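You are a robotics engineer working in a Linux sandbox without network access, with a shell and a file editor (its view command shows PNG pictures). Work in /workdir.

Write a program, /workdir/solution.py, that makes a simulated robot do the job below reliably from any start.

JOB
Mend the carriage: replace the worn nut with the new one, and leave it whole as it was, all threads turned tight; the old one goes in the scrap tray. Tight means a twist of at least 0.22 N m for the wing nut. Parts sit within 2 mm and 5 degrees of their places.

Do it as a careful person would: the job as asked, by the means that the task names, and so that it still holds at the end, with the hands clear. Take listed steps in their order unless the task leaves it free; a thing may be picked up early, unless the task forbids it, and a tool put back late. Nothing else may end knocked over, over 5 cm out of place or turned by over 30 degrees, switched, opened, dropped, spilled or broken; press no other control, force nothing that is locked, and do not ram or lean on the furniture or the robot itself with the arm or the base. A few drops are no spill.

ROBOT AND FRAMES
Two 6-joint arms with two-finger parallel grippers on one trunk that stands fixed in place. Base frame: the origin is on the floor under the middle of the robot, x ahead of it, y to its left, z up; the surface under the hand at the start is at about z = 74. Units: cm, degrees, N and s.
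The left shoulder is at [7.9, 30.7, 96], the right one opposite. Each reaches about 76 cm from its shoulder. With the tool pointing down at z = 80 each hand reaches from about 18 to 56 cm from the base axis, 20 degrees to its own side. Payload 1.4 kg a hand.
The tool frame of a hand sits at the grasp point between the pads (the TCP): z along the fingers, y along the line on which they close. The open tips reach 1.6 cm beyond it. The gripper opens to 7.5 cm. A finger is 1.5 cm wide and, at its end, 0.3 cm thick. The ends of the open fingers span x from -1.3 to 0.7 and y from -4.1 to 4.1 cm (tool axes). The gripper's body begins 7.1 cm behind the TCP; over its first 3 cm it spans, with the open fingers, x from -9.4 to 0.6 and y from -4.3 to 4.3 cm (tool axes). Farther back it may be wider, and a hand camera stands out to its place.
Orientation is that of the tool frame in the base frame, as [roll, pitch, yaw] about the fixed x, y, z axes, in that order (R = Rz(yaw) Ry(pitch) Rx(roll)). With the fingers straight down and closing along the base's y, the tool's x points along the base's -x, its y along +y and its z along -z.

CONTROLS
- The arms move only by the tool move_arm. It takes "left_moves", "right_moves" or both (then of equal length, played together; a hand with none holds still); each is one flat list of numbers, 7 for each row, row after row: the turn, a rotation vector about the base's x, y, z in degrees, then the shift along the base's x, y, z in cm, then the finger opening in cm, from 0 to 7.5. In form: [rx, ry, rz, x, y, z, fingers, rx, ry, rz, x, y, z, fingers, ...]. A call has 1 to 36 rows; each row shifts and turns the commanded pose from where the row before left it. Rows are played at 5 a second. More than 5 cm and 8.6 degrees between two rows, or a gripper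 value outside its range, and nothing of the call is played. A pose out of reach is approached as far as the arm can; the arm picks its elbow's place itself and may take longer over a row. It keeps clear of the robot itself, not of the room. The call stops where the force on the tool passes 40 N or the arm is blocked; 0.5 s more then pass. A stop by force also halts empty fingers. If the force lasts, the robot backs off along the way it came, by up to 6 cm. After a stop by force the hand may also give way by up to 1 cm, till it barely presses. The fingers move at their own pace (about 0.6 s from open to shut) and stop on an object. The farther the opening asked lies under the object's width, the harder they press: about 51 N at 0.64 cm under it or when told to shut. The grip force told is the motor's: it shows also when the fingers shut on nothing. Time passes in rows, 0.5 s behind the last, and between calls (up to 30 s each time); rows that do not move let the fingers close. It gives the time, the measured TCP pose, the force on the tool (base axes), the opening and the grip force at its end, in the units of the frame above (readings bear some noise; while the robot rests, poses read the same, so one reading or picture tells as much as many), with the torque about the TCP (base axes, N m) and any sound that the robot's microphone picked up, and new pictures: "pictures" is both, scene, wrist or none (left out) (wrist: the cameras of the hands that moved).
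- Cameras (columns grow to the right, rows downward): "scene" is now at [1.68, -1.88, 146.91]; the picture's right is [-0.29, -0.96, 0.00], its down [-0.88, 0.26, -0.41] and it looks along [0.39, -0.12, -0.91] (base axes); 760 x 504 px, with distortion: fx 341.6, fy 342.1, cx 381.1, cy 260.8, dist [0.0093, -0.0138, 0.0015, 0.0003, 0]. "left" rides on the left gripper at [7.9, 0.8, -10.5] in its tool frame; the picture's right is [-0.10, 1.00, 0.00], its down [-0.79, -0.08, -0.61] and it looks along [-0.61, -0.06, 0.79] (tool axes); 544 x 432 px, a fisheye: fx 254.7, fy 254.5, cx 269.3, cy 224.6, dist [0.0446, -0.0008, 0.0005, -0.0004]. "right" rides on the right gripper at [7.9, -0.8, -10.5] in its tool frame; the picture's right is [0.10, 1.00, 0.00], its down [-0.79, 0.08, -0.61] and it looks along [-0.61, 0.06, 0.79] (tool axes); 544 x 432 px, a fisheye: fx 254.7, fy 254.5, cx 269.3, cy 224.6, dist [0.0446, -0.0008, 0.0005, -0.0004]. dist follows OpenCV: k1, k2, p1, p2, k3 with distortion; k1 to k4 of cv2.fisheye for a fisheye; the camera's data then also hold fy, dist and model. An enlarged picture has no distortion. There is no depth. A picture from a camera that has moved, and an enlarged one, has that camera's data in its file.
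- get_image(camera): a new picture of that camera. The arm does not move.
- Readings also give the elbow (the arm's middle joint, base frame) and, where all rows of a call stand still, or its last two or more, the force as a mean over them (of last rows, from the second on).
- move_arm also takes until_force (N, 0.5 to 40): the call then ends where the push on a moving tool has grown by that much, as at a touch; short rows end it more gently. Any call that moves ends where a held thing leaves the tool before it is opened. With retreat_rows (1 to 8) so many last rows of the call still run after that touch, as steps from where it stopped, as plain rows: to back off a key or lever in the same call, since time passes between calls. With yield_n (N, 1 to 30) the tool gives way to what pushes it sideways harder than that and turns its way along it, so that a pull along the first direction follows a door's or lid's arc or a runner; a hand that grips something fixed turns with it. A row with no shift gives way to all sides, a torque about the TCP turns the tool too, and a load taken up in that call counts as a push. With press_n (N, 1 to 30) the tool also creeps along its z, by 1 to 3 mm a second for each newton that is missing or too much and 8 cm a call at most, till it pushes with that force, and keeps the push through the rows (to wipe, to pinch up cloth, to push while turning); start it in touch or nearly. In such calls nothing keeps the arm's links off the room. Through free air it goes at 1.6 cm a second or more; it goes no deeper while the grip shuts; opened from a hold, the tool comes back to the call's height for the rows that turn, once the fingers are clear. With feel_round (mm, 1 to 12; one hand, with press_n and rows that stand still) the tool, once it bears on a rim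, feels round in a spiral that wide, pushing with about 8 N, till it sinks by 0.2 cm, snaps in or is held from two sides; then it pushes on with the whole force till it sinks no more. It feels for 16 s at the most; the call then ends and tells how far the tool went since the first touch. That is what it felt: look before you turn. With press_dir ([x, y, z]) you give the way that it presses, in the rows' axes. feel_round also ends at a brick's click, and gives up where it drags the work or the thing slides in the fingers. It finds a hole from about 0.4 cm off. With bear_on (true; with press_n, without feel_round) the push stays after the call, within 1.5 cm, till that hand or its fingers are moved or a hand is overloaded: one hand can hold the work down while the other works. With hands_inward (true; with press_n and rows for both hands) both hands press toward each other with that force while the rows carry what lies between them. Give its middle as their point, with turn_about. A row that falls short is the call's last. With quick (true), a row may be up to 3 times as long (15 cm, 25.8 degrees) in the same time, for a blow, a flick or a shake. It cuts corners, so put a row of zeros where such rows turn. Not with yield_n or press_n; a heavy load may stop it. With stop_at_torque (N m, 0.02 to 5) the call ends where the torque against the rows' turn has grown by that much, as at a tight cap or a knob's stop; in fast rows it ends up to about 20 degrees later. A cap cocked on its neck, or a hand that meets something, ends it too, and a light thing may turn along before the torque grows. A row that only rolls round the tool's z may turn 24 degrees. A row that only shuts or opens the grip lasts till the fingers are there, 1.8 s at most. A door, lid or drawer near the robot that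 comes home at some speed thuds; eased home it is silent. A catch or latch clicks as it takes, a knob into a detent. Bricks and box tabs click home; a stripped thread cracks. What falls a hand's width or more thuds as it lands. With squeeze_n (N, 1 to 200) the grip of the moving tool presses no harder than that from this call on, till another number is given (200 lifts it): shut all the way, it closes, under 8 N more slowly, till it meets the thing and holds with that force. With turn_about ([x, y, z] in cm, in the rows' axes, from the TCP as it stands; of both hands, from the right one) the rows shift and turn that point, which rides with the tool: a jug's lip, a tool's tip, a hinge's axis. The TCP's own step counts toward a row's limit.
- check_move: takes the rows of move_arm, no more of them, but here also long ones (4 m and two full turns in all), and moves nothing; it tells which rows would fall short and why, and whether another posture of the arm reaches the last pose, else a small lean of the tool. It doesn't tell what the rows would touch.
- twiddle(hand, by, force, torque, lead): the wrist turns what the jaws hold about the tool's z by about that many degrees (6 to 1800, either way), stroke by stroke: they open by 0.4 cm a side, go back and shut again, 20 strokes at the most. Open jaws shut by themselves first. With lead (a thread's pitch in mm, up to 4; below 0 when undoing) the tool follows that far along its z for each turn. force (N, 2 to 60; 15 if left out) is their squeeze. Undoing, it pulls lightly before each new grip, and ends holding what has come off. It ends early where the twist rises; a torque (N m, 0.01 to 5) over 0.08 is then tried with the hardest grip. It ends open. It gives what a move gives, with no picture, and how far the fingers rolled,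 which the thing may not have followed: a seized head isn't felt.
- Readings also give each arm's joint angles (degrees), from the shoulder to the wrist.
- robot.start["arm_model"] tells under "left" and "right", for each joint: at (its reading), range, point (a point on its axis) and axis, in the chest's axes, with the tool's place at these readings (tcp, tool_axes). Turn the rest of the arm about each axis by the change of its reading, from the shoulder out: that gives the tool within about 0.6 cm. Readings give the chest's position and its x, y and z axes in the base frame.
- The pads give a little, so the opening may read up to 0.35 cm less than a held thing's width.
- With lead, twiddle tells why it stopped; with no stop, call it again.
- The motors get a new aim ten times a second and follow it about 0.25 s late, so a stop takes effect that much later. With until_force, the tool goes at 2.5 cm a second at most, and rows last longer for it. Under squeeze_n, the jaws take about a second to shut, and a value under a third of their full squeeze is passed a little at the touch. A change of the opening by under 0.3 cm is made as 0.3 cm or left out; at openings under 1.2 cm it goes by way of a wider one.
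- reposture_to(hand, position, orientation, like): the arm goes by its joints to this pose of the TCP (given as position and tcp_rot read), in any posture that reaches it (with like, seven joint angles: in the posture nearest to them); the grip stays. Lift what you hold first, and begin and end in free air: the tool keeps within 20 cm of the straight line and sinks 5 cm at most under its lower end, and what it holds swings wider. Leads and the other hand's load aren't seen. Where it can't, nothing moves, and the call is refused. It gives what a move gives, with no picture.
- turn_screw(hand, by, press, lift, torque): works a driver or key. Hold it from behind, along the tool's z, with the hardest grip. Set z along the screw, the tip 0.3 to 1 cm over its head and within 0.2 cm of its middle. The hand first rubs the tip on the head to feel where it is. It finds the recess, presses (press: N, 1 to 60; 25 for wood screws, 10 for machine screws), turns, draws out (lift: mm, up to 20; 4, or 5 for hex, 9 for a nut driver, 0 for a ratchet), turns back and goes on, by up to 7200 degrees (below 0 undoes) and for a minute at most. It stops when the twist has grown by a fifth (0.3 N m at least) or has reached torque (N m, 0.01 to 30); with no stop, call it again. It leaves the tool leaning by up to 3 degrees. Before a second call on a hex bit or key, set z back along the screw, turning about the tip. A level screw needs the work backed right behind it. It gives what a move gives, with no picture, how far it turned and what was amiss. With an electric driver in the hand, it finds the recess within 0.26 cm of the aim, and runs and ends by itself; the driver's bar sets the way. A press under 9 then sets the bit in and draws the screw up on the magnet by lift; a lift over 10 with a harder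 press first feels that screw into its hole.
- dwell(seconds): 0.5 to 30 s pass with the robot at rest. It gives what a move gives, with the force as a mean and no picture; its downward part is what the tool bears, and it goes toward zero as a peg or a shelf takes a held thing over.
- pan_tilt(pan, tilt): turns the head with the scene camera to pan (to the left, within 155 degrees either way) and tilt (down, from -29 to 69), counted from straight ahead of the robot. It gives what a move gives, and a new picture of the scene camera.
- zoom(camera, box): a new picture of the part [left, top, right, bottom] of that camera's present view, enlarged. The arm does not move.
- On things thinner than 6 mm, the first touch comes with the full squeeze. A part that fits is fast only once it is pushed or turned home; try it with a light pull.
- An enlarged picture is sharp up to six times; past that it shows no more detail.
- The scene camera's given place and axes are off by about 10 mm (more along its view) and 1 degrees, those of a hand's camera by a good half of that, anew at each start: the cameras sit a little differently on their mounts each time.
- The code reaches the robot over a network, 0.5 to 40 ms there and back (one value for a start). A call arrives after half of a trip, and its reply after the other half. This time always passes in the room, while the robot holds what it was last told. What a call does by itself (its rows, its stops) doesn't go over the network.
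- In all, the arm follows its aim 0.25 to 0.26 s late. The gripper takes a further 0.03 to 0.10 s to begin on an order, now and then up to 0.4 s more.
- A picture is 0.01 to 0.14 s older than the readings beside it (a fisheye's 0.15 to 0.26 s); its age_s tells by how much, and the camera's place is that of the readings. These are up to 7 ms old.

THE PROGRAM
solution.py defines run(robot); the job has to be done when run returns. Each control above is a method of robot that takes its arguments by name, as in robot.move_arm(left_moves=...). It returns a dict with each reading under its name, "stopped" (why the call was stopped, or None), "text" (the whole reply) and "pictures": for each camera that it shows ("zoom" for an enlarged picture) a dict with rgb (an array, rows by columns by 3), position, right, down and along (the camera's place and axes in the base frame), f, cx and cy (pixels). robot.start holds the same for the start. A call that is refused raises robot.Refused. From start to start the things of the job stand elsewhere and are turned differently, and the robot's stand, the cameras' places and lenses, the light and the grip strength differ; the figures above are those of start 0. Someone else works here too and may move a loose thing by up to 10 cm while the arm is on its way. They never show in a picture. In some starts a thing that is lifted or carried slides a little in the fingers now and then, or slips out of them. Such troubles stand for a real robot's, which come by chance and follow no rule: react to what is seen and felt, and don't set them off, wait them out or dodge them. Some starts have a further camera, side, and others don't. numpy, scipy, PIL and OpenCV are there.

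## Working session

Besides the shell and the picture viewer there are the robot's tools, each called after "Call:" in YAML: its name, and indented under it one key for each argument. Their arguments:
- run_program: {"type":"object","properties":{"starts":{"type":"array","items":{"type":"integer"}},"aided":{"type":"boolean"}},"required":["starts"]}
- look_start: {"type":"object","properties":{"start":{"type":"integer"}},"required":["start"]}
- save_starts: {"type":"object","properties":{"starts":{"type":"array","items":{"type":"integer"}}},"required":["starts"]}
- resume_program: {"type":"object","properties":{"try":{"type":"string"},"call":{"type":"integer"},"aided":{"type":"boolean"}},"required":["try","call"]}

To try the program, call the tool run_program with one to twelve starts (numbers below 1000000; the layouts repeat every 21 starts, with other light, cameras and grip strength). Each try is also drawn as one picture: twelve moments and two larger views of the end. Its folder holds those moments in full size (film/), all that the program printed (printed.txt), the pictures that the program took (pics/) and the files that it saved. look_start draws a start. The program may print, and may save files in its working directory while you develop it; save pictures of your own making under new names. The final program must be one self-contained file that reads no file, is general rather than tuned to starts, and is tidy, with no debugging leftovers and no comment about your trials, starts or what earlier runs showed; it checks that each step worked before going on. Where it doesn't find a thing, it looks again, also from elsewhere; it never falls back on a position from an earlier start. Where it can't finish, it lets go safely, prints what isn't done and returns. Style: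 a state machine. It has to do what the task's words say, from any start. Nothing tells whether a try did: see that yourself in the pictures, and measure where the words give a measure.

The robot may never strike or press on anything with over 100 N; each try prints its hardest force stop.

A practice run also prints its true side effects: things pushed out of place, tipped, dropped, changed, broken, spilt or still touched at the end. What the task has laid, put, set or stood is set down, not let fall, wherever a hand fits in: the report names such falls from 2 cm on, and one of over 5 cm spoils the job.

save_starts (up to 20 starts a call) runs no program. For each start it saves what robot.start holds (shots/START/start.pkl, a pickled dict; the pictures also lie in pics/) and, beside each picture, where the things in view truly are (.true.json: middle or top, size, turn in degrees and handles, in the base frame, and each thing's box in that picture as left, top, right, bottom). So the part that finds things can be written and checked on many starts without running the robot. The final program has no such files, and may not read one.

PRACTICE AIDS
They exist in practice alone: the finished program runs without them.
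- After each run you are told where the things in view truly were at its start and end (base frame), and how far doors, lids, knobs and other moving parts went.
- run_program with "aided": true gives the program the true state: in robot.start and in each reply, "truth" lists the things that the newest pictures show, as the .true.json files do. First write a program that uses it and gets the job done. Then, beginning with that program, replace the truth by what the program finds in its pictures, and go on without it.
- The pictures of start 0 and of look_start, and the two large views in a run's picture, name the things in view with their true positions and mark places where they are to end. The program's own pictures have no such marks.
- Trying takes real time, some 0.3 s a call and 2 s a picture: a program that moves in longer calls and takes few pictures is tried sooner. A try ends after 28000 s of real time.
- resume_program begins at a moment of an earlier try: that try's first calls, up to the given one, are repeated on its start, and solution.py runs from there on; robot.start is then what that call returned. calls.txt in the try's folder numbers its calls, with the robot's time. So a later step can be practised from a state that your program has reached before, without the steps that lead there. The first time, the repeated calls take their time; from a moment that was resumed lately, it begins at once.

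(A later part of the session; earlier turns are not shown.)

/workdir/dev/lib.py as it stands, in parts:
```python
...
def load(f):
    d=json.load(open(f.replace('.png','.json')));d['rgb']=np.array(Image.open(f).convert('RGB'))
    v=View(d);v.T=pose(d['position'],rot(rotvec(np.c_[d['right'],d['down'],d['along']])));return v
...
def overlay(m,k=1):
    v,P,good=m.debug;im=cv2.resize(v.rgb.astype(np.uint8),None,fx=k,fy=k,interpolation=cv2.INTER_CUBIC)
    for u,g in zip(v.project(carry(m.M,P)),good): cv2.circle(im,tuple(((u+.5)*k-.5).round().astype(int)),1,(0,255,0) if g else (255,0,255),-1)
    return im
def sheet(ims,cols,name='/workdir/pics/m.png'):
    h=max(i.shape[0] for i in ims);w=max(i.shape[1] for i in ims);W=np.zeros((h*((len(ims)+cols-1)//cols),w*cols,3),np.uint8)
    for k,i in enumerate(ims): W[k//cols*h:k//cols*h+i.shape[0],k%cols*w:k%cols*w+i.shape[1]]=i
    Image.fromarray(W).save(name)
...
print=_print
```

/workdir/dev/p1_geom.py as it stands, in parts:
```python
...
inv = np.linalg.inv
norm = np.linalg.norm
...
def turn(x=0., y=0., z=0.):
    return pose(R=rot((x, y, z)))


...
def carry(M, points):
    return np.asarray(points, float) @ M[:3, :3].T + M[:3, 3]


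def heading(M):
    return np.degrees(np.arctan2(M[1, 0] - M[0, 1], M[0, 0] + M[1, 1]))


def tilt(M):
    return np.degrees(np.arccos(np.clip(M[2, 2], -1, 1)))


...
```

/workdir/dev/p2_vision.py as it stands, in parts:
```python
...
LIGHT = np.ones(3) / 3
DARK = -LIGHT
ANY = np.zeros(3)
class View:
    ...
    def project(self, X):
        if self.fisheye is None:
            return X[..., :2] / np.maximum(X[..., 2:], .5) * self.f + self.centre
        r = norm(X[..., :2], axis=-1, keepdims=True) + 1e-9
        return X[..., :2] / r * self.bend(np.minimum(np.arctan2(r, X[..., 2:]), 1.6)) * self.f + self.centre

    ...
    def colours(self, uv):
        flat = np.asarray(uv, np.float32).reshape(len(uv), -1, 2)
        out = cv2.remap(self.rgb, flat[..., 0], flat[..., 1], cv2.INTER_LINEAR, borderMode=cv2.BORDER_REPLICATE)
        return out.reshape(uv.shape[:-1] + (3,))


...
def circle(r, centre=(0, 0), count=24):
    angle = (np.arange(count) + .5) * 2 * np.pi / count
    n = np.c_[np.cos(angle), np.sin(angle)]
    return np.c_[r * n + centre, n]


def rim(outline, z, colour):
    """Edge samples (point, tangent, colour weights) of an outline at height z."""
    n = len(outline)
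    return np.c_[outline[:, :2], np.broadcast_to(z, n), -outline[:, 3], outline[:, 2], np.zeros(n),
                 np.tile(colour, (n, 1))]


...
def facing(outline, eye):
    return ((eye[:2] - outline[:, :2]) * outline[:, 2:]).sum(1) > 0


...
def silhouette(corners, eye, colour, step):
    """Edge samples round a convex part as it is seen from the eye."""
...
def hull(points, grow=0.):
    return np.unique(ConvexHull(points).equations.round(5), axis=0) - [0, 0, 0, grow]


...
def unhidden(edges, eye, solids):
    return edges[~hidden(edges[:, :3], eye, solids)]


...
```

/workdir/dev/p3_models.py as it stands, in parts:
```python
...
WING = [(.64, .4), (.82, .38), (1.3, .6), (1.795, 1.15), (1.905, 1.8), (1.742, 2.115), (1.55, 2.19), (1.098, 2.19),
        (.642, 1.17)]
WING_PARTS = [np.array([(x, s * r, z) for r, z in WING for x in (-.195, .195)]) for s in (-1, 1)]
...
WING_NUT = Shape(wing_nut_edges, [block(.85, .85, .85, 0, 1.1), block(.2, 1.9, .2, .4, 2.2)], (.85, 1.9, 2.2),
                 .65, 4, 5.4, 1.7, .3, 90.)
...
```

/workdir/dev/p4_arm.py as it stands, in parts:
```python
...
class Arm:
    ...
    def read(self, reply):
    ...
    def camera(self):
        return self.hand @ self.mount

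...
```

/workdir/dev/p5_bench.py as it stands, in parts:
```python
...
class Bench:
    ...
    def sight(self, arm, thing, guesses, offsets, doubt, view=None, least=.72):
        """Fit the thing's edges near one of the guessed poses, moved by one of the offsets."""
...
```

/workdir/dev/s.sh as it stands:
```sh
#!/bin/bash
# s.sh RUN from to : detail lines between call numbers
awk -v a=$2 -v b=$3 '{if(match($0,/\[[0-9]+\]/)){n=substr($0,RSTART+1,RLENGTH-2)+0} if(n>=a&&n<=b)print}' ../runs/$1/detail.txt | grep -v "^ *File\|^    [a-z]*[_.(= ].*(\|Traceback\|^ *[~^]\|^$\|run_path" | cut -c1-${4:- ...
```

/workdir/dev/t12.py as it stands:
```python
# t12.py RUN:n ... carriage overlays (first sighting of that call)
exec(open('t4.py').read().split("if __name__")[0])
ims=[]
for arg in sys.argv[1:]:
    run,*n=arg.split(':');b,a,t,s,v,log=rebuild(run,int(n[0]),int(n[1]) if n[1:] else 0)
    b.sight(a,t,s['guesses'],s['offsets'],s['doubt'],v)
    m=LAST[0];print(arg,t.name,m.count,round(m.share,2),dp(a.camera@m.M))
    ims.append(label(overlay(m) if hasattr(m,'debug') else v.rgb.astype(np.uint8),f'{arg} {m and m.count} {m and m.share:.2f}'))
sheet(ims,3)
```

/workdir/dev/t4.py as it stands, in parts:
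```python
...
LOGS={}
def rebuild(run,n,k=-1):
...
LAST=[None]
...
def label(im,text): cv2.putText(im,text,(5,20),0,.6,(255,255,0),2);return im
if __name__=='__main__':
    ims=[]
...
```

```bash
cd /workdir/dev; for d in ../runs/031_*; do echo "== $d"; awk '/STATE take_off_wing/{exit} {print}' $d/detail.txt | cut -c1-130; done
```

```text
== ../runs/031_start106
STATE find_carriage call 0 t 0.0 cpu 1
  [6] l carriage 156 0.93 [48.33 -5.83 71.84] h1.7 t2.1  []
  [7] l carriage 166 1.00 [48.15 -5.63 72.09] h2.0 t4.1  []
STATE calibrate_arms call 7 t 6.2 cpu 2
  [11] l carriage 166 1.00 off [-0.38  0.68 -0.17 -0.82 -0.73  0.51]
  [21] r carriage 106 1.00 off [-1.83  1.54 -2.09  0.07 -3.03 -0.3 ]
  [22] r carriage 106 1.00 off [-1.87  1.54 -2.11  0.07 -3.05 -0.31]
  [26] r carriage 169 1.00 off [-0.1  -0.24 -0.12  0.1  -0.32  0.02]
STATE survey_table call 26 t 27.3 cpu 5
  [31] r new nut 113 1.00 [ 1.58 38.78  0.15] h78.1 t0.2  [([50.1, 30.9, 76.0], -16.0, 0)]
  [32] r scrap tray 106 0.95 [  2.96 -36.51  -0.43] h176.7 t0.9  [([51.0, -44.0, 75.4], -93.0, 0)]
  [35] r carriage 145 1.00 off [-0.59  0.03 -0.08 -0.41 -0.16 -0.24]
  [39] r carriage 72 1.00 off [-0.22  0.48 -0.02 -0.34  0.14  0.01]
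  [44] l carriage 140 1.00 off [ 0.29  0.26  0.05 -0.13  0.23 -0.28]
== ../runs/031_start114
STATE find_carriage call 0 t 0.0 cpu 1
  [6] l carriage 154 0.86 [54.63 15.   75.39] h1.4 t6.2  []
  [7] l carriage 172 0.96 [54.62 15.03 75.42] h1.4 t5.2  []
STATE calibrate_arms call 7 t 6.2 cpu 2
  [15] l carriage 151 0.89 off [-0.26 -0.26 -0.17  0.12 -0.25 -0.01]
  [21] r carriage 110 0.78 off [-2.76  1.48 -7.17 -3.09  0.7   2.61]
  [22] r carriage 87 0.78 off [-1.36  0.5  -5.11 -1.12  2.97  0.85]
  [23] r carriage 43 0.19 off [ -0.69   0.58   7.51 -14.16  11.97  -3.67]
  [28] r carriage 83 0.66 off [ 1.15 -3.12 -5.74 -1.41  2.61  0.85]
  [29] r carriage 81 0.68 off [ 4.17 -7.92 -0.35 -0.2   3.16  0.39]
  [30] r carriage 50 0.40 off [ -0.51   2.85  -7.45  -6.62 -30.87   0.69]
  [35] r carriage 94 0.82 off [-0.88  1.93 -5.16 -0.42  5.12 -0.93]
  [36] r carriage 141 1.00 off [ 1.33  0.04 -2.68 -0.94  2.46  0.63]
STATE survey_table call 40 t 41.0 cpu 11
  [44] r new nut 110 0.99 [-12.87   2.22  -0.21] h131.0 t0.4  [([40.8, 19.6, 76.0], 40.0, 0)]
  [45] r scrap tray 93 0.94 [  2.74 -36.13  -0.28] h-3.4 t1.7  [([56.0, -19.0, 75.4], -93.0, 0)]
  [59] l carriage 126 1.00 off [ 0.35  0.24  0.    0.13  0.51 -0.1 ]
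  [63] l carriage 70 1.00 off [ 0.06  0.12 -0.05 -0.31 -0.02 -0.05]
== ../runs/031_start121
STATE find_carriage call 0 t 0.0 cpu 0
  [6] l carriage 157 0.86 [50.33  8.12 76.2 ] h-5.0 t7.6  []
  [7] l carriage 174 0.95 [50.34  8.15 76.19] h-5.0 t6.8  []
STATE calibrate_arms call 7 t 6.2 cpu 2
  [11] l carriage 133 0.93 off [ 0.64 -0.93  0.27  0.57  1.22  0.06]
  [21] r carriage 115 0.90 off [-1.81 -1.23  9.24 -2.03  3.2  -0.24]
  [22] r carriage 128 1.00 off [-2.15 -0.5   9.02 -2.06  3.15 -0.19]
STATE survey_table call 26 t 26.4 cpu 5
  [29] r carriage 143 1.00 off [-0.26  0.39  0.08 -0.18 -0.33 -0.33]
  [31] r new nut 113 1.00 [-6.88 20.    0.09] h95.3 t0.1  [([41.7, 32.1, 76.0], -178.0, 0)]
  [32] r scrap tray 114 0.98 [  3.11 -36.33  -0.63] h-2.9 t0.4  [([51.0, -24.0, 75.4], -93.0, 0)]
  [42] l carriage 184 1.00 off [ 0.15 -0.2   0.09  0.17 -0.14  0.2 ]
  [46] l carriage 164 1.00 off [ 0.1   0.03  0.34 -0.05  0.36  0.01]
  [50] l carriage 72 1.00 off [ 0.51  0.47 -0.27 -0.32 -0.18 -0.21]
== ../runs/031_start122
STATE find_carriage call 0 t 0.0 cpu 1
  [6] l carriage 168 0.90 [53.15 11.65 73.68] h1.8 t1.9  []
  [7] l carriage 185 0.99 [53.19 11.66 73.69] h1.9 t1.9  []
STATE calibrate_arms call 7 t 5.6 cpu 2
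  [11] l carriage 176 1.00 off [-0.16  0.07 -0.05  0.05 -0.27  0.11]
  [21] r carriage 142 0.93 off [ 0.79  1.29 -1.44 -0.09  0.63  0.13]
  [22] r carriage 148 0.97 off [ 0.92  1.27 -1.41 -0.07  0.65  0.13]
STATE survey_table call 26 t 26.8 cpu 5
  [29] r carriage 135 1.00 off [-0.11  0.23 -0.11 -0.3  -0.1  -0.34]
  [31] r new nut 110 1.00 [-0.46 20.63  0.11] h47.2 t0.2  [([53.1, 32.8, 76.0], 135.0, 0)]
  [32] r scrap tray 93 0.95 [  3.1  -36.15  -0.42] h-3.4 t1.1  [([56.0, -24.0, 75.4], -93.0, 0)]
  [46] l carriage 152 1.00 off [ 0.14 -0.03  0.24  0.24  0.3   0.05]
  [50] l carriage 52 1.00 off [ 0.36  0.54 -0.33 -0.27 -0.04 -0.16]
== ../runs/031_start126
STATE find_carriage call 0 t 0.0 cpu 1
  [6] l carriage 131 0.79 [47.37 -6.16 71.6 ] h-0.7 t2.7  []
  [7] l carriage 164 0.99 [47.26 -6.   71.77] h-0.5 t4.6  []
STATE calibrate_arms call 7 t 5.6 cpu 2
  [11] l carriage 161 1.00 off [-0.17  0.4  -0.13  0.43 -0.15  0.51]
  [15] l carriage 156 0.95 off [-0.18 -0.41  0.16  0.33 -0.29  0.15]
  [21] r carriage 125 0.94 off [ 0.6  -1.71 -3.26  1.58 -1.31  0.32]
  [22] r carriage 125 0.94 off [ 0.59 -1.73 -3.28  1.58 -1.32  0.32]
  [26] r carriage 138 0.95 off [ 0.47 -0.6  -0.03  0.51 -0.04  0.13]
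STATE survey_table call 26 t 27.1 cpu 5
  [29] r carriage 170 0.94 off [ 0.02  0.24  0.06  0.09 -0.34 -0.06]
  [31] r new nut 107 0.97 [13.97  7.79  0.16] h17.8 t0.2  [([62.6, -0.2, 76.0], -75.0, 0)]
  [32] r scrap tray 107 0.96 [  2.95 -36.4   -0.48] h176.9 t1.3  [([51.0, -44.0, 75.4], -93.0, 0)]
  [35] r carriage 136 0.92 off [-0.67  0.33 -0.24 -0.33 -0.27 -0.17]
  [39] r carriage 70 1.00 off [-0.23  0.55  0.12 -0.33  0.13 -0.03]
  [44] l carriage 141 0.99 off [ 0.36  0.27  0.14 -0.25  0.33 -0.27]
== ../runs/031_start135
STATE find_carriage call 0 t 0.0 cpu 0
  [6] l carriage 162 0.90 [54.71 14.88 75.45] h1.3 t5.5  []
  [7] l carriage 176 0.97 [54.73 14.89 75.48] h1.2 t5.5  []
STATE calibrate_arms call 7 t 6.0 cpu 2
  [21] r carriage 98 0.71 off [-2.34  0.65 -6.57 -3.18  0.95  2.39]
  [22] r carriage 94 0.67 off [-2.24  1.04 -5.5  -3.45  0.75  2.6 ]
  [23] r carriage 37 0.16 off [ -0.34   0.67   5.41 -14.24  12.07  -3.6 ]
  [28] r carriage 98 0.80 off [ 2.56 -2.78 -1.7  -0.69  3.09  0.5 ]
  [29] r carriage 112 0.91 off [ 1.82 -1.2  -2.23 -0.92  2.92  0.72]
STATE survey_table call 33 t 32.9 cpu 7
  [37] r new nut 110 1.00 [-13.     2.17  -0.15] h132.0 t0.4  [([40.8, 19.6, 76.0], 40.0, 0)]
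  [38] r scrap tray 96 0.94 [  2.66 -36.14  -0.2 ] h-3.4 t1.8  [([56.0, -19.0, 75.4], -93.0, 0)]
  [52] l carriage 108 1.00 off [ 0.46  0.25  0.09  0.1   0.44 -0.14]
  [56] l carriage 68 1.00 off [ 0.12  0.04 -0.16 -0.29 -0.07 -0.07]
== ../runs/031_start137
STATE find_carriage call 0 t 0.0 cpu 1
  [6] l carriage 151 0.81 [52.34 17.5  72.66] h0.1 t1.3  []
  [7] l carriage 182 0.96 [52.31 17.52 72.72] h0.6 t2.8  []
STATE calibrate_arms call 7 t 7.4 cpu 2
  [21] r carriage 124 0.89 off [ 2.96  0.64 -2.78  0.94  0.3   0.74]
  [22] r carriage 140 0.99 off [ 2.95  0.9  -2.96  0.96  0.31  0.73]
STATE survey_table call 26 t 27.8 cpu 5
  [30] r new nut 107 0.96 [-19.1    3.08  -0.11] h67.5 t0.0  [([34.2, 20.6, 76.0], 153.0, 0)]
  [31] r scrap tray 100 0.95 [  2.98 -36.32  -0.33] h-3.2 t1.8  [([56.0, -19.0, 75.4], -93.0, 0)]
  [45] l carriage 89 1.00 off [ 0.05  0.14  0.34  0.08  0.22 -0.16]
  [49] l carriage 99 1.00 off [-0.04 -0.2  -0.01 -0.21 -0.15 -0.02]
== ../runs/031_start141
STATE find_carriage call 0 t 0.0 cpu 1
  [6] l carriage 163 0.86 [53.54  6.81 74.  ] h-2.7 t2.3  []
  [7] l carriage 185 0.98 [53.59  6.82 73.99] h-2.8 t2.0  []
STATE calibrate_arms call 7 t 5.2 cpu 2
  [11] l carriage 145 1.00 off [ 0.13 -0.23  0.12  0.5   0.78  0.11]
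  [21] r carriage 141 0.93 off [ 3.16  0.39 -1.05 -0.15  1.34  0.73]
  [22] r carriage 150 0.99 off [ 3.17  0.48 -1.12 -0.16  1.34  0.74]
  [26] r carriage 175 1.00 off [ 0.47 -0.77 -0.07  0.36  0.15  0.2 ]
STATE survey_table call 26 t 26.4 cpu 4
  [29] r carriage 95 1.00 off [-0.48  0.21 -0.18  0.49 -0.86 -0.32]
  [31] r new nut 108 0.97 [-13.62  14.52   0.11] h62.3 t0.2  [([39.9, 21.7, 76.0], 148.0, 0)]
  [32] r scrap tray 108 0.96 [  3.25 -36.19  -0.61] h-3.0 t0.7  [([56.0, -29.0, 75.4], -93.0, 0)]
  [46] l carriage 98 1.00 off [ 0.08  0.13  0.14  0.04  0.3  -0.25]
  [50] l carriage 74 1.00 off [ 0.37  0.45 -0.28 -0.25 -0.16 -0.13]
```

```bash
cd /workdir/dev && ./s.sh 031_start114 765 830 | cut -c1-210; echo =====; ./s.sh 031_start121 312 350 | cut -c1-210; echo =====; ./s.sh 031_start122 395 432 | cut -c1-210; echo =====; ./s.sh 031_start126 410 460 | cut -c1-210
```

```text
  [772] l wing nut 103 0.95 [-0.02 -6.4   4.79] h34.7 t0.9  [([53.5, 10.6, 79.9], -55.0, 0)]
PLAN wing nut (2.47, 'left', 12, 6, '[54.46 21.42 79.5 ] h-97.5 t0.0')
  [778] l carriage 67 0.99 off [-0.07 -0.23 -0.23  0.19  0.23 -0.15]
  [779] l wing nut 68 0.72 [-4.1  16.59 -0.09] h-84.3 t1.0  [([49.3, 33.6, 75.1], 6.0, 0)]
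  [780] l wing nut 76 0.80 [-4.11 16.59 -0.09] h-84.5 t0.6  [([49.3, 33.6, 75.1], 6.0, 0)]
  [783] l wing nut 67 0.70 [-4.2  16.71  0.02] h-85.7 t0.7  [([49.3, 33.6, 75.1], 6.0, 0)]
  [784] l wing nut 80 0.83 [-4.22 16.7   0.03] h-85.0 t0.2  [([49.3, 33.6, 75.1], 6.0, 0)]
  [791] l wing nut 47 0.70 [-4.32 16.74  0.79] h-84.3 t1.4 held, slid [ 1.65 -0.57  0.34  0.01  0.04 -0.05] [([49.1, 33.6, 75.9], 6.0, 1)]
  [792] l wing nut 48 0.73 [-4.31 16.75  0.78] h-84.2 t1.5 held, slid [ 1.82 -0.1   0.48 -0.    0.06 -0.07] [([49.1, 33.6, 75.9], 6.0, 1)]
  [799] l wing nut 50 0.69 [0.85 6.64 7.4 ] h-98.3 t6.4 held, slid [-7.34  0.33  0.3   0.03  0.32 -0.6 ] [([53.8, 23.8, 83.2], -8.0, 2)]
  [800] l wing nut 51 0.72 [0.28 6.77 8.19] h-99.3 t4.3 held, slid [-5.21 -0.01 -0.64 -0.01 -0.24  0.2 ] [([53.8, 23.8, 83.2], -8.0, 2)]
put_on_wing_nuts: the wing nut is not seen in the fingers
  TB hand_for < hand_for < insert < put_on_wing_nuts < run
  at call 800
  [801] l wing nut 51 0.72 [0.29 6.76 8.18] h-98.8 t3.9 held, slid [-4.87 -0.43 -0.2  -0.01 -0.23  0.18] [([53.8, 23.8, 83.2], -8.0, 2)]
  [802] l wing nut 48 0.70 [0.3  6.73 8.16] h-99.0 t1.6 held, slid [-2.23 -1.15 -0.31  0.02 -0.22  0.17] [([53.8, 23.8, 83.2], -8.0, 2)]
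recover: the wing nut did not come up with the hand
  [815] l wing nut 22 0.21 [-0.    6.39  5.68] h15.6 t0.3  [([53.5, 10.6, 79.9], -55.0, 0)]
  [815] l wing nut 22 0.23 [0.   6.49 5.56] h77.8 t0.4  [([53.5, 10.6, 79.9], -55.0, 0)]
  [817] l wing nut 37 0.40 [-0.64 17.41 -0.2 ] h88.7 t0.9  [([52.8, 34.9, 74.7], 25.0, 119)]
  [818] l wing nut 45 0.52 [-2.88  4.34  1.13] h-1.1 t1.7  [([53.5, 10.6, 79.9], -55.0, 0)]
  [819] l wing nut 29 0.47 [0.24 1.8  5.29] h4.0 t3.8  [([53.5, 10.6, 79.9], -55.0, 0)]
  [822] l carriage 128 0.83 off [-0.09 -0.73  0.03  0.07  0.04 -0.05]
  [823] l wing nut 18 0.19 [-0.    6.4   5.76] h99.7 t0.5  [([53.5, 10.6, 79.9], -55.0, 0)]
  [823] l wing nut 26 0.27 [-0.08  6.58  5.88] h107.0 t0.1  [([53.5, 10.6, 79.9], -55.0, 0)]
  [825] l wing nut 35 0.37 [-0.71 17.38  0.05] h99.6 t0.4  [([52.8, 34.9, 74.7], 25.0, 119)]
  [826] l wing nut 35 0.47 [-2.82  4.11  1.1 ] h-2.0 t1.6  [([53.5, 10.6, 79.9], -55.0, 0)]
  [827] l wing nut 43 0.45 [-1.8   7.01  4.89] h117.0 t3.4  [([53.5, 10.6, 79.9], -55.0, 0)]
=====
    [316] tug 0.19 F [-3.8, 2.9, -6.5]
  [321] l wing nut 96 0.96 [0.05 6.4  5.51] h168.8 t0.8  [([48.5, 18.4, 80.6], -101.0, 0)]
    grip yaw -106 hub w 1.6 h 0.706 lag [ 0.02  0.09 -0.51] t 511.2
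    [326] tug 1.66 F [-1.1, -0.1, -1.3]
  [329] l wing nut 57 0.81 [0.09 6.5  7.42] h-10.2 t0.1 held, slid [-0.44 -0.09 -0.1  -0.01 -0.    0.05] [([48.5, 18.5, 82.5], 80.0, 1)]
  [333] l wing nut 46 0.66 [-11.17   6.     1.52] h-107.3 t2.3 held, slid [ 2.59 -0.72  0.14  0.03  0.17 -0.12] [([37.3, 18.0, 76.7], -17.0, 1)]
  [334] l wing nut 50 0.70 [-11.17   5.98   1.51] h-107.1 t2.6 held, slid [ 2.76 -1.13  0.34  0.04  0.17 -0.13] [([37.3, 18.0, 76.7], -17.0, 1)]
take_off_wing_nuts: the wing nut is not seen in the fingers
  TB hand_for < set_down < set_aside < take_off_wing_nuts < run
  at call 334
  [338] l wing nut 45 0.64 [-11.24   6.02   2.34] h-107.4 t1.3 held, slid [ 0.57 -1.39  0.11  0.05  0.18 -0.13] [([37.2, 18.0, 77.5], -17.0, 1)]
  [339] l wing nut 43 0.61 [-11.18   6.     2.3 ] h-107.4 t0.9 held, slid [ 0.74 -0.91  0.14  0.04  0.24 -0.17] [([37.2, 18.0, 77.5], -17.0, 1)]
recover: the wing nut did not come up with the hand
=====
    [396] tug 0.16 F [-1.5, 0.5, -6.2]
  [401] l wing nut 100 0.95 [0.04 6.39 5.49] h161.5 t0.9  [([53.5, 18.4, 80.6], -109.0, 0)]
    grip yaw -107 hub w 1.6 h 0.693 lag [ 0.   -0.1   0.65] t 610.6
    [407] tug 1.55 F [-2.8, 0.9, -0.3]
  [410] l wing nut 59 0.84 [-0.02  6.24  7.5 ] h-16.8 t1.1 held, slid [ 0.26 -0.31 -0.17  0.01 -0.06 -0.02] [([53.5, 18.4, 82.6], 73.0, 1)]
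  [414] l wing nut 51 0.67 [-12.12   6.96   1.86] h-107.2 t2.0 held, slid [-1.53 -0.69 -0.46 -0.   -0.09  0.06] [([41.2, 18.9, 77.0], -17.0, 1)]
  [415] l wing nut 42 0.62 [-11.22   6.56   1.64] h-107.1 t26.1 held, slid [-25.4   -4.24  -0.42   0.12   0.89  -0.15] [([41.2, 18.9, 77.0], -17.0, 1)]
take_off_wing_nuts: the wing nut is not seen in the fingers
  TB hand_for < set_down < set_aside < take_off_wing_nuts < run
  at call 415
  [419] l wing nut 52 0.68 [-11.7    6.81   2.27] h-107.0 t1.4 held, slid [-0.78 -0.67 -0.14  0.01  0.44 -0.33] [([41.2, 18.9, 77.8], -17.0, 2)]
  [420] l wing nut 45 0.64 [-11.36   6.62   2.49] h-107.2 t25.9 held, slid [-25.39  -1.24  -0.39   0.08   0.83  -0.11] [([41.2, 18.9, 77.8], -17.0, 2)]
recover: the wing nut did not come up with the hand
=====
  [419] r new nut 64 0.83 [14.04  7.8   1.16] h16.4 t0.6 held, slid [ 0.04 -0.37 -1.33  0.01  0.01  0.03] [([62.5, -0.1, 77.0], -75.0, 1)]
  [425] r new nut 66 0.86 [-0.11 -0.27  5.68] h-1.3 t0.8 held, slid [ 0.13  0.06 -1.08 -0.02  0.01  0.  ] [([48.5, -8.3, 81.6], -91.0, 1)]
  [425] INSERT new nut [ 4.73 -3.7  -1.28 -0.13 -0.28  2.47] lag [-1.01 -0.47 -1.6 ] F [1.2, 0.0, -3.8] [([48.5, -8.3, 81.6], -91.0, 1)]
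  [429] r new nut 54 0.70 [-0.02 -0.06  5.27] h-1.2 t5.1 held, slid [-0.37 -0.72 -0.99  0.01 -0.03  0.02] [([48.7, -7.9, 81.2], -90.0, 5)]
  [430] r new nut 59 0.78 [-0.   -0.04  5.24] h0.7 t4.9 held, slid [ 0.   -0.54  0.92  0.04  0.   -0.  ] [([48.7, -7.9, 81.2], -90.0, 5)]
  [430] INSERT new nut [ 0.67 -1.37  0.68  0.02 -0.02  2.05] lag [-0.95 -0.37 -1.08] F [-0.3, -0.4, -3.3] [([48.7, -7.9, 81.2], -90.0, 5)]
  [438] r new nut 50 0.62 [-0.7  -0.21  4.68] h-3.4 t10.0 held, slid [-1.4   3.6  -3.26 -0.58 -0.13  0.16] [([48.6, -7.9, 80.4], -91.0, 7)]
  [439] r new nut 55 0.71 [-0.2  -0.08  4.48] h-1.6 t6.7 held, slid [ 0.17  0.57 -1.5  -0.06  0.01  0.01] [([48.6, -7.9, 80.4], -91.0, 7)]
seat_new_nut: the new nut is not seen in the fingers
  TB hand_for < hand_for < insert < put_on_seat < seat_new_nut < run
  at call 439
  [440] r new nut 53 0.68 [-0.13 -0.07  4.45] h-1.6 t6.4 held, slid [ 0.49  0.39 -1.54  0.01  0.03 -0.01] [([48.6, -7.9, 80.4], -91.0, 7)]
  [441] r new nut 56 0.72 [-0.19 -0.08  4.48] h-2.2 t6.6 held, slid [ 0.36  0.64 -2.17 -0.05  0.02  0.01] [([48.6, -7.9, 80.4], -91.0, 7)]
recover: the new nut did not come up with the hand
  [453] r new nut 105 0.97 [0.04 0.1  3.16] h-0.6 t0.6  [([48.5, -7.9, 79.2], -91.0, 0)]
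STATE seat_new_nut call 453 t 645.0 cpu 28
STATE put_on_plate call 453 t 645.0 cpu 28
PLAN keeper plate (3.37, 'right', 12, 90, '[47.26 -6.   78.  ] h-0.5 t0.0')
  [457] r keeper plate 134 0.99 [-12.27  -6.02  -0.02] h0.2 t0.3  [([36.2, -14.1, 74.4], -90.0, 0)]
  [460] r keeper plate 134 0.99 [-12.29  -6.03  -0.07] h0.1 t0.3  [([36.2, -14.1, 74.4], -90.0, 0)]
```

```bash
cd /workdir/dev && python3 t12.py 031_start114:779 031_start114:783 031_start114:791 031_start114:799 031_start121:329 031_start121:333 031_start122:414 031_start126:429 031_start126:439
```

```text
031_start114:779 wing nut 68 0.72 [50.1  31.51 73.91] h-82.9 t1.0
031_start114:783 wing nut 67 0.7 [49.99 31.63 74.02] h-84.3 t0.7
031_start114:791 wing nut 47 0.7 [49.87 31.66 74.79] h-82.9 t1.4
031_start114:799 wing nut 50 0.69 [55.3  21.69 81.4 ] h-96.9 t6.4
031_start121:329 wing nut 57 0.81 [50.99 14.61 81.42] h-15.1 t0.1
031_start121:333 wing nut 46 0.66 [39.73 15.09 75.52] h-112.3 t2.3
031_start122:414 wing nut 51 0.67 [40.85 18.22 75.86] h-105.4 t2.0
031_start126:429 new nut 54 0.7 [47.24 -6.07 79.27] h-1.7 t5.1
031_start126:439 new nut 55 0.71 [47.06 -6.08 78.48] h-2.0 t6.7
```

View /workdir/pics/m.png

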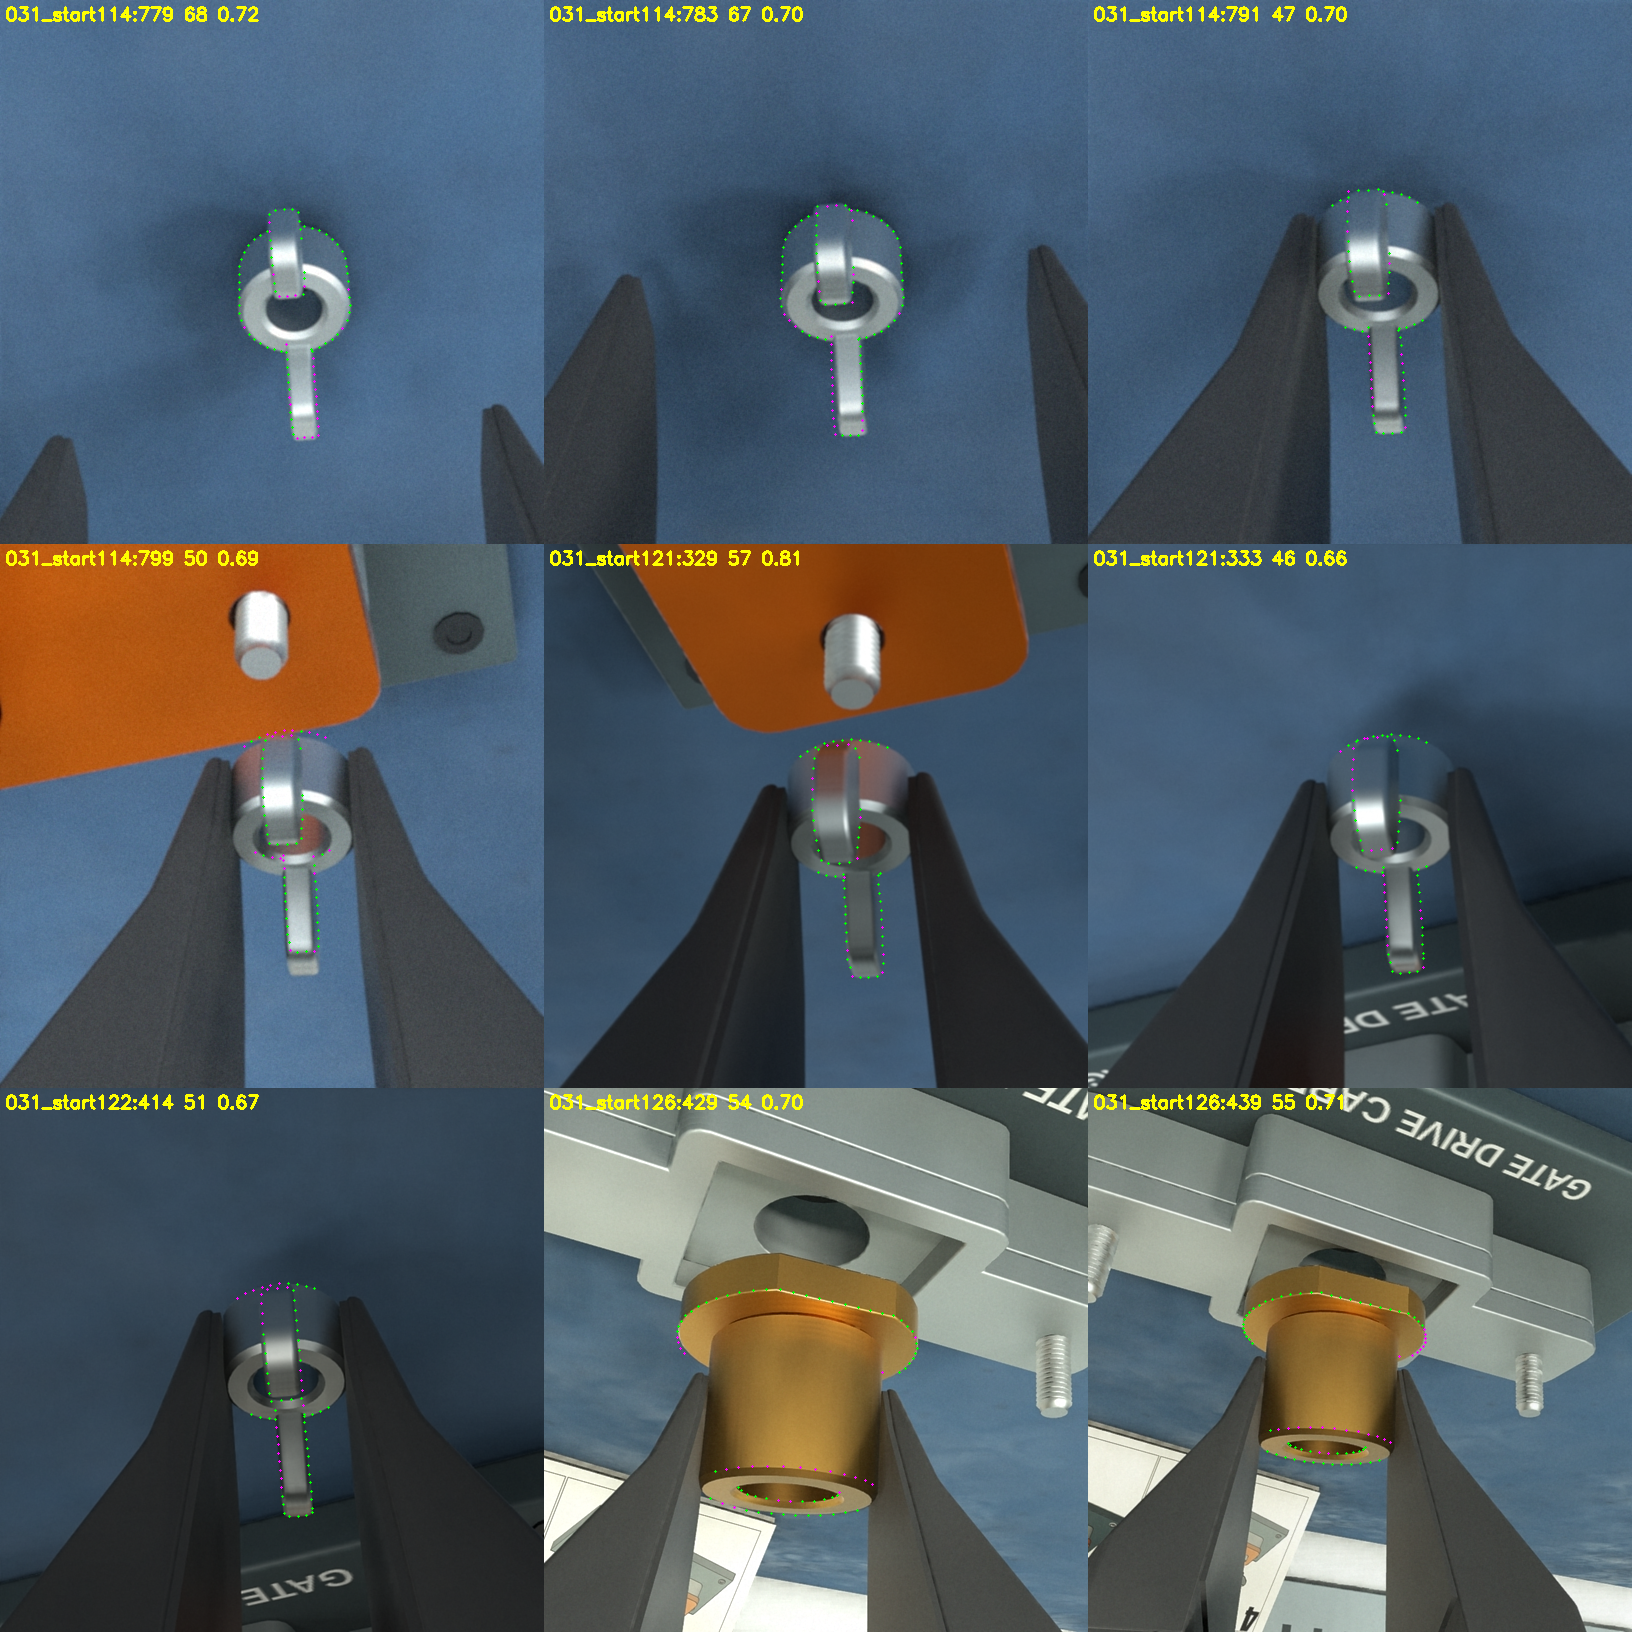

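```bash
cd /workdir/dev && cat > t14.py <<'E'
# edge evidence for circles (r,z) round the wing nut's axis
exec(open('t4.py').read().split("if __name__")[0])
items=[]
for d in sorted(glob.glob('/workdir/runs/030_*')):
    run=d.split('/')[-1];S=pickle.load(open(d+'/sights.pkl','rb'))
    ok=[s for s in S if s['thing']>=5 and s['share']>.9 and (s['held'] or s['poses'][s['thing']] is not None and s['poses'][s['thing']][2,3]<75)]
    for s in ok[::3]:
        b,a,t,s2,v,log=rebuild(run,s['n']);items.append((v,s['M']))
print(len(items))
rs=np.arange(.3,.95,.01);zs=np.arange(.9,1.35,.01);out=[]
for arc in(1,-1):
    acc=np.zeros((len(zs),len(rs)));sg=acc.copy()
    for v,M in items:
        eye=inv(M)[:3,3];a0=np.arctan2(eye[1],eye[0])+(arc<0)*np.pi;ang=a0+np.radians(np.linspace(-55,55,9))
        n=np.c_[np.cos(ang),np.sin(ang),0*ang]
        P=rs[None,:,None,None]*n+zs[:,None,None,None]*np.array([0,0,1.])
        f=lambda d:v.colours(v.project(carry(M,P+d*n)).reshape(-1,9,2)).mean(-1).reshape(len(zs),len(rs),9)
        st=f(-.025)-f(.025);acc+=np.tanh(np.abs(st)/25).mean(-1);sg+=np.tanh(st/25).mean(-1)
    acc/=len(items);sg/=len(items)
    im=np.dstack([np.clip(-sg*400,0,255),np.clip(acc*255,0,255),np.clip(sg*400,0,255)]).astype(np.uint8)
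    out.append(cv2.resize(im[::-1],None,fx=10,fy=10,interpolation=cv2.INTER_NEAREST))
    for z in(1.07,1.2):
        i=np.argmin(abs(zs-z));print(arc,z,[(round(float(rs[j]),2),round(float(acc[i,j]),2),round(float(sg[i,j]),2)) for j in range(1,len(rs)-1) if acc[i,j]>=max(acc[i,j-1],acc[i,j+1])])
sheet(out,2)
E
python3 t14.py
```

```text
57
1 1.07 [(0.43, 0.88, -0.88), (0.55, 0.06, -0.01), (0.68, 0.7, -0.31), (0.84, 0.88, 0.84)]
1 1.2 [(0.41, 0.12, 0.1), (0.54, 0.95, -0.95), (0.66, 0.06, -0.0), (0.71, 0.06, -0.0), (0.8, 0.82, -0.11)]
-1 1.07 [(0.43, 0.94, -0.94), (0.59, 0.7, -0.03), (0.74, 0.06, 0.01), (0.85, 0.92, 0.92)]
-1 1.2 [(0.47, 0.73, 0.14), (0.58, 0.06, 0.01), (0.72, 0.9, 0.89), (0.84, 0.06, -0.01)]
```

View /workdir/pics/m.png

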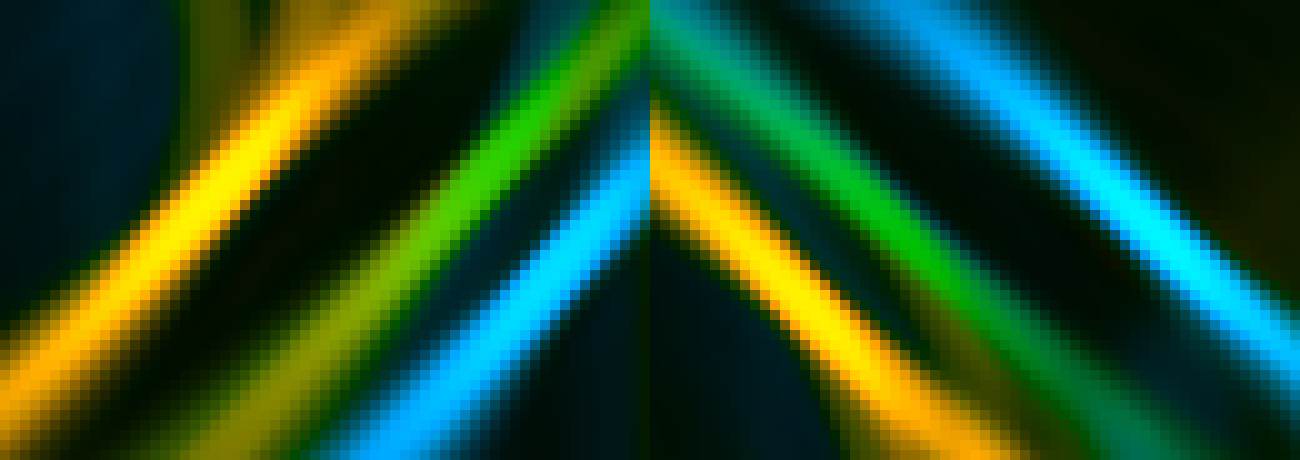

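```bash
cd /workdir/dev && cat > t15.py <<'E'
# redo many sightings of a kind with model variants
exec(open('t4.py').read().split("if __name__")[0])
def collect(pattern,test,every=1):
    items=[]
    for d in sorted(glob.glob('/workdir/runs/'+pattern)):
        run=d.split('/')[-1];S=pickle.load(open(d+'/sights.pkl','rb'))
        for s in [s for s in S if test(s)][::every]:
            k=[id(x) for x in S if x['n']==s['n']].index(id(s))
            items.append((run,k)+rebuild(run,s['n'],k)[:5])
    return items
def kind(s):
    eye=inv(s['M'])[:3,3];edge=abs(eye[1])>2*abs(eye[0])
    return ('held' if s['held'] else 'stud' if (s['hand']@s['mount']@s['M'])[2,3]>77 else 'table')+(' edge' if edge else ' face')
def score(items,shape,name,kind=kind):
    R={}
    for run,k,b,a,t,s,v in items:
        t.shape=shape;b.sight(a,t,s['guesses'],s['offsets'],s['doubt'],v);m=LAST[0]
        d=inv(s['M'])@m.M
        if abs(heading(d))>90: d=d@turn(z=180)
        R.setdefault(kind(s),[]).append((m.share,m.count,norm(d[:2,3]),d[2,3],tilt(a.camera@m.M),run[4:]+':'+str(s['n'])))
    print(name)
    for k,r in sorted(R.items()):
        A=np.array([x[:5] for x in r]);print(f'  {k:11s} n {len(r):3d} share {np.percentile(A[:,0],[0,10,50])} count {np.median(A[:,1])} dxy {np.percentile(A[:,2],[50,100])} dz {np.median(A[:,3]):.3f} tilt {np.percentile(A[:,4],[50,90,100])}',sorted(r)[0][-1])
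if __name__=='__main__':
    f=lambda s:s['thing']>=5 and s['share']>.6
    items=collect('031_*',lambda s:f(s) and kind(s)[:4]!='stud')+collect('031_*',lambda s:f(s) and kind(s)[:4]=='stud',6)+collect('030_*',lambda s:f(s) and kind(s)[:4]!='stud',8)
    def variant(th,rings):
        parts=[np.array([(x,s*r,z) for r,z in WING for x in(-th,th)]) for s in(-1,1)]+[WING_PARTS[2]]
        hulls=[hull(p,-.02) for p in parts];top=circle(.845,count=40)
        def edges(eye):
            E=[silhouette(p,eye,ANY,.12) for p in parts]
            if rings: E+=[rim(top[facing(top,eye)],1.07,LIGHT),rim(circle(.43),1.07,DARK)]
            return unhidden(np.vstack(E),eye,hulls)
        return replace(WING_NUT,edges=edges)
    for th,rings in((.195,0),(.175,0),(.175,1),(.16,1)): score(items,variant(th,rings),(th,rings))
E
time python3 t15.py
```

```text
bash:  7350 Killed                     python3 t15.py

real	4m30.983s
user	0m24.178s
sys	0m50.057s
```

```bash
cd /workdir/dev && free -m; cat > t15.py <<'E'
# redo many sightings of a kind with model variants
exec(open('t4.py').read().split("if __name__")[0])
def collect(pattern,test,every=1):
    for d in sorted(glob.glob('/workdir/runs/'+pattern)):
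        run=d.split('/')[-1];S=pickle.load(open(d+'/sights.pkl','rb'));LOGS.clear()
        for s in [s for s in S if test(s)][::every]:
            k=[id(x) for x in S if x['n']==s['n']].index(id(s))
            yield (run,k)+rebuild(run,s['n'],k)[:5]
def kind(s):
    eye=inv(s['M'])[:3,3];edge=abs(eye[1])>2*abs(eye[0])
    return ('held' if s['held'] else 'stud' if (s['hand']@s['mount']@s['M'])[2,3]>77 else 'table')+(' edge' if edge else ' face')
def score(items,variants,kind=kind):
    RR={name:{} for name in variants}
    for run,k,b,a,t,s,v in items:
      for name,shape in variants.items():
        t.shape=shape;b.sight(a,t,s['guesses'],s['offsets'],s['doubt'],v);m=LAST[0]
        d=inv(s['M'])@m.M
        if abs(heading(d))>90: d=d@turn(z=180)
        RR[name].setdefault(kind(s),[]).append((m.share,m.count,norm(d[:2,3]),d[2,3],tilt(a.camera@m.M),run[4:]+':'+str(s['n'])))
    for name,R in RR.items():
      print(name)
      for k,r in sorted(R.items()):
        A=np.array([x[:5] for x in r]);print(f'  {k:11s} n {len(r):3d} share {np.percentile(A[:,0],[0,10,50])} count {np.median(A[:,1])} dxy {np.percentile(A[:,2],[50,100])} dz {np.median(A[:,3]):.3f} tilt {np.percentile(A[:,4],[50,90,100])}',sorted(r)[0][-1])
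from itertools import chain
if __name__=='__main__':
    f=lambda s:s['thing']>=5 and s['share']>.6
    items=chain(collect('031_*',lambda s:f(s) and kind(s)[:4]!='stud',2),collect('031_*',lambda s:f(s) and kind(s)[:4]=='stud',9),collect('030_start1?',lambda s:f(s) and kind(s)[:4]!='stud',3))
    def variant(th,rings):
        parts=[np.array([(x,s*r,z) for r,z in WING for x in(-th,th)]) for s in(-1,1)]+[WING_PARTS[2]]
        hulls=[hull(p,-.02) for p in parts];top=circle(.845,count=40)
        def edges(eye):
            E=[silhouette(p,eye,ANY,.12) for p in parts]
            if rings: E+=[rim(top[facing(top,eye)],1.07,LIGHT),rim(circle(.43),1.07,DARK)]
            return unhidden(np.vstack(E),eye,hulls)
        return replace(WING_NUT,edges=edges)
    score(items,{v:variant(*v) for v in((.195,0),(.175,0),(.175,1),(.16,1))})
E
time timeout 550 python3 t15.py
```

```text
               total        used        free      shared  buff/cache   available
Mem:            3984         249        3833          13          51        3735
Swap:              0           0           0
(0.195, 0)
  held edge   n  82 share [0.64 0.71 0.81] count 55.0 dxy [0. 0.] dz 0.000 tilt [ 1.51  4.48 11.54] start121:338
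  held face   n  10 share [0.92 0.94 0.95] count 79.0 dxy [0. 0.] dz 0.000 tilt [0.38 0.74 1.16] start17:243
  stud edge   n  21 share [0.81 0.85 0.91] count 89.0 dxy [0.   0.01] dz 0.000 tilt [0.72 1.17 1.2 ] start141:941
  stud face   n  50 share [0.86 0.91 0.95] count 99.5 dxy [0.   0.01] dz 0.000 tilt [0.76 1.22 1.42] start122:1142
  table edge  n  33 share [0.62 0.69 0.77] count 74.0 dxy [0. 0.] dz 0.000 tilt [0.7  0.95 1.03] start137:450
  table face  n   6 share [0.84 0.85 0.89] count 91.0 dxy [0. 0.] dz 0.000 tilt [0.42 0.65 0.72] start17:946
(0.175, 0)
  held edge   n  82 share [0.6 0.7 0.8] count 55.5 dxy [0.08 0.54] dz 0.031 tilt [ 1.41  4.31 12.14] start114:791
  held face   n  10 share [0.83 0.88 0.9 ] count 72.0 dxy [0.03 0.05] dz 0.022 tilt [0.61 0.89 1.02] start17:243
  stud edge   n  21 share [0.86 0.88 0.93] count 90.0 dxy [0.01 0.01] dz 0.004 tilt [0.7  1.08 1.26] start122:841
  stud face   n  50 share [0.85 0.92 0.96] count 99.0 dxy [0.01 0.02] dz 0.009 tilt [0.51 1.08 1.35] start122:1142
  table edge  n  33 share [0.69 0.72 0.78] count 74.0 dxy [0.01 0.02] dz 0.001 tilt [0.58 0.89 1.44] start121:584
  table face  n   6 share [0.83 0.84 0.87] count 91.0 dxy [0.03 0.05] dz 0.028 tilt [0.29 0.98 1.07] start17:946
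(0.175, 1)
  held edge   n  82 share [0.62 0.67 0.75] count 72.5 dxy [0.09 0.65] dz 0.061 tilt [1.03 3.31 6.66] start121:604
  held face   n  10 share [0.87 0.89 0.91] count 113.5 dxy [0.03 0.04] dz 0.019 tilt [0.45 0.76 0.95] start17:243
  stud edge   n  21 share [0.83 0.86 0.92] count 120.0 dxy [0.01 0.01] dz 0.002 tilt [0.73 1.   1.26] start121:298
  stud face   n  50 share [0.89 0.91 0.95] count 138.0 dxy [0.01 0.02] dz 0.009 tilt [0.51 1.02 1.42] start121:124
  table edge  n  33 share [0.73 0.78 0.83] count 110.0 dxy [0.01 0.08] dz 0.016 tilt [0.49 0.79 0.83] start121:584
  table face  n   6 share [0.84 0.87 0.9 ] count 129.0 dxy [0.05 0.09] dz 0.046 tilt [0.3  0.64 0.82] start17:946
(0.16, 1)
  held edge   n  82 share [0.6  0.63 0.73] count 68.0 dxy [0.1  1.09] dz 0.067 tilt [1.28 3.64 6.25] start122:1011
  held face   n  10 share [0.78 0.79 0.82] count 102.0 dxy [0.03 0.05] dz 0.024 tilt [0.53 0.88 0.94] start17:978
  stud edge   n  21 share [0.79 0.83 0.88] count 114.0 dxy [0.01 0.01] dz 0.004 tilt [0.84 1.1  1.39] start106:692
  stud face   n  50 share [0.88 0.9  0.94] count 137.0 dxy [0.02 0.03] dz 0.014 tilt [0.56 0.99 1.39] start135:870
  table edge  n  33 share [0.69 0.77 0.82] count 109.0 dxy [0.02 0.09] dz 0.019 tilt [0.45 0.82 0.87] start121:584
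  table face  n   6 share [0.81 0.81 0.85] count 119.5 dxy [0.06 0.12] dz 0.059 tilt [0.37 1.15 1.18] start17:259
real	2m33.393s
user	2m24.470s
sys	0m1.030s
```

```bash
cd /workdir/dev && cat > t16.py <<'E'
exec(open('t15.py').read().split("if __name__=='__main__':\n    f=")[0])
def variant(th,rings):
        parts=[np.array([(x,s*r,z) for r,z in WING for x in(-th,th)]) for s in(-1,1)]+[WING_PARTS[2]]
        hulls=[hull(p,-.02) for p in parts];top=circle(.845,count=40)
        def edges(eye):
            E=[silhouette(p,eye,ANY,.12) for p in parts]
            if rings: E+=[rim(top[facing(top,eye)],1.07,LIGHT),rim(circle(.43),1.07,DARK)]
            return unhidden(np.vstack(E),eye,hulls)
        return replace(WING_NUT,edges=edges)
ims=[]
for arg in sys.argv[1:]:
    run,n=arg.split(':');b,a,t,s,v,log=rebuild('031_start'+run,int(n),0);t.shape=variant(.185,1)
    b.sight(a,t,s['guesses'],s['offsets'],s['doubt'],v);m=LAST[0]
    c=(v.project(carry(m.M,(0,0,1.2)))*2.2).astype(int);im=overlay(m,2.2)
    im=np.pad(im,((400,400),(400,400),(0,0)))[c[1]+100:c[1]+730,c[0]+200:c[0]+600].copy()
    ims.append(label(im,f'{arg} {m.count} {m.share:.2f}'))
sheet(ims,4)
E
python3 t16.py 114:783 114:791 114:799 121:329 121:333 122:414 121:604 121:584
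```

```text
(no output)
```

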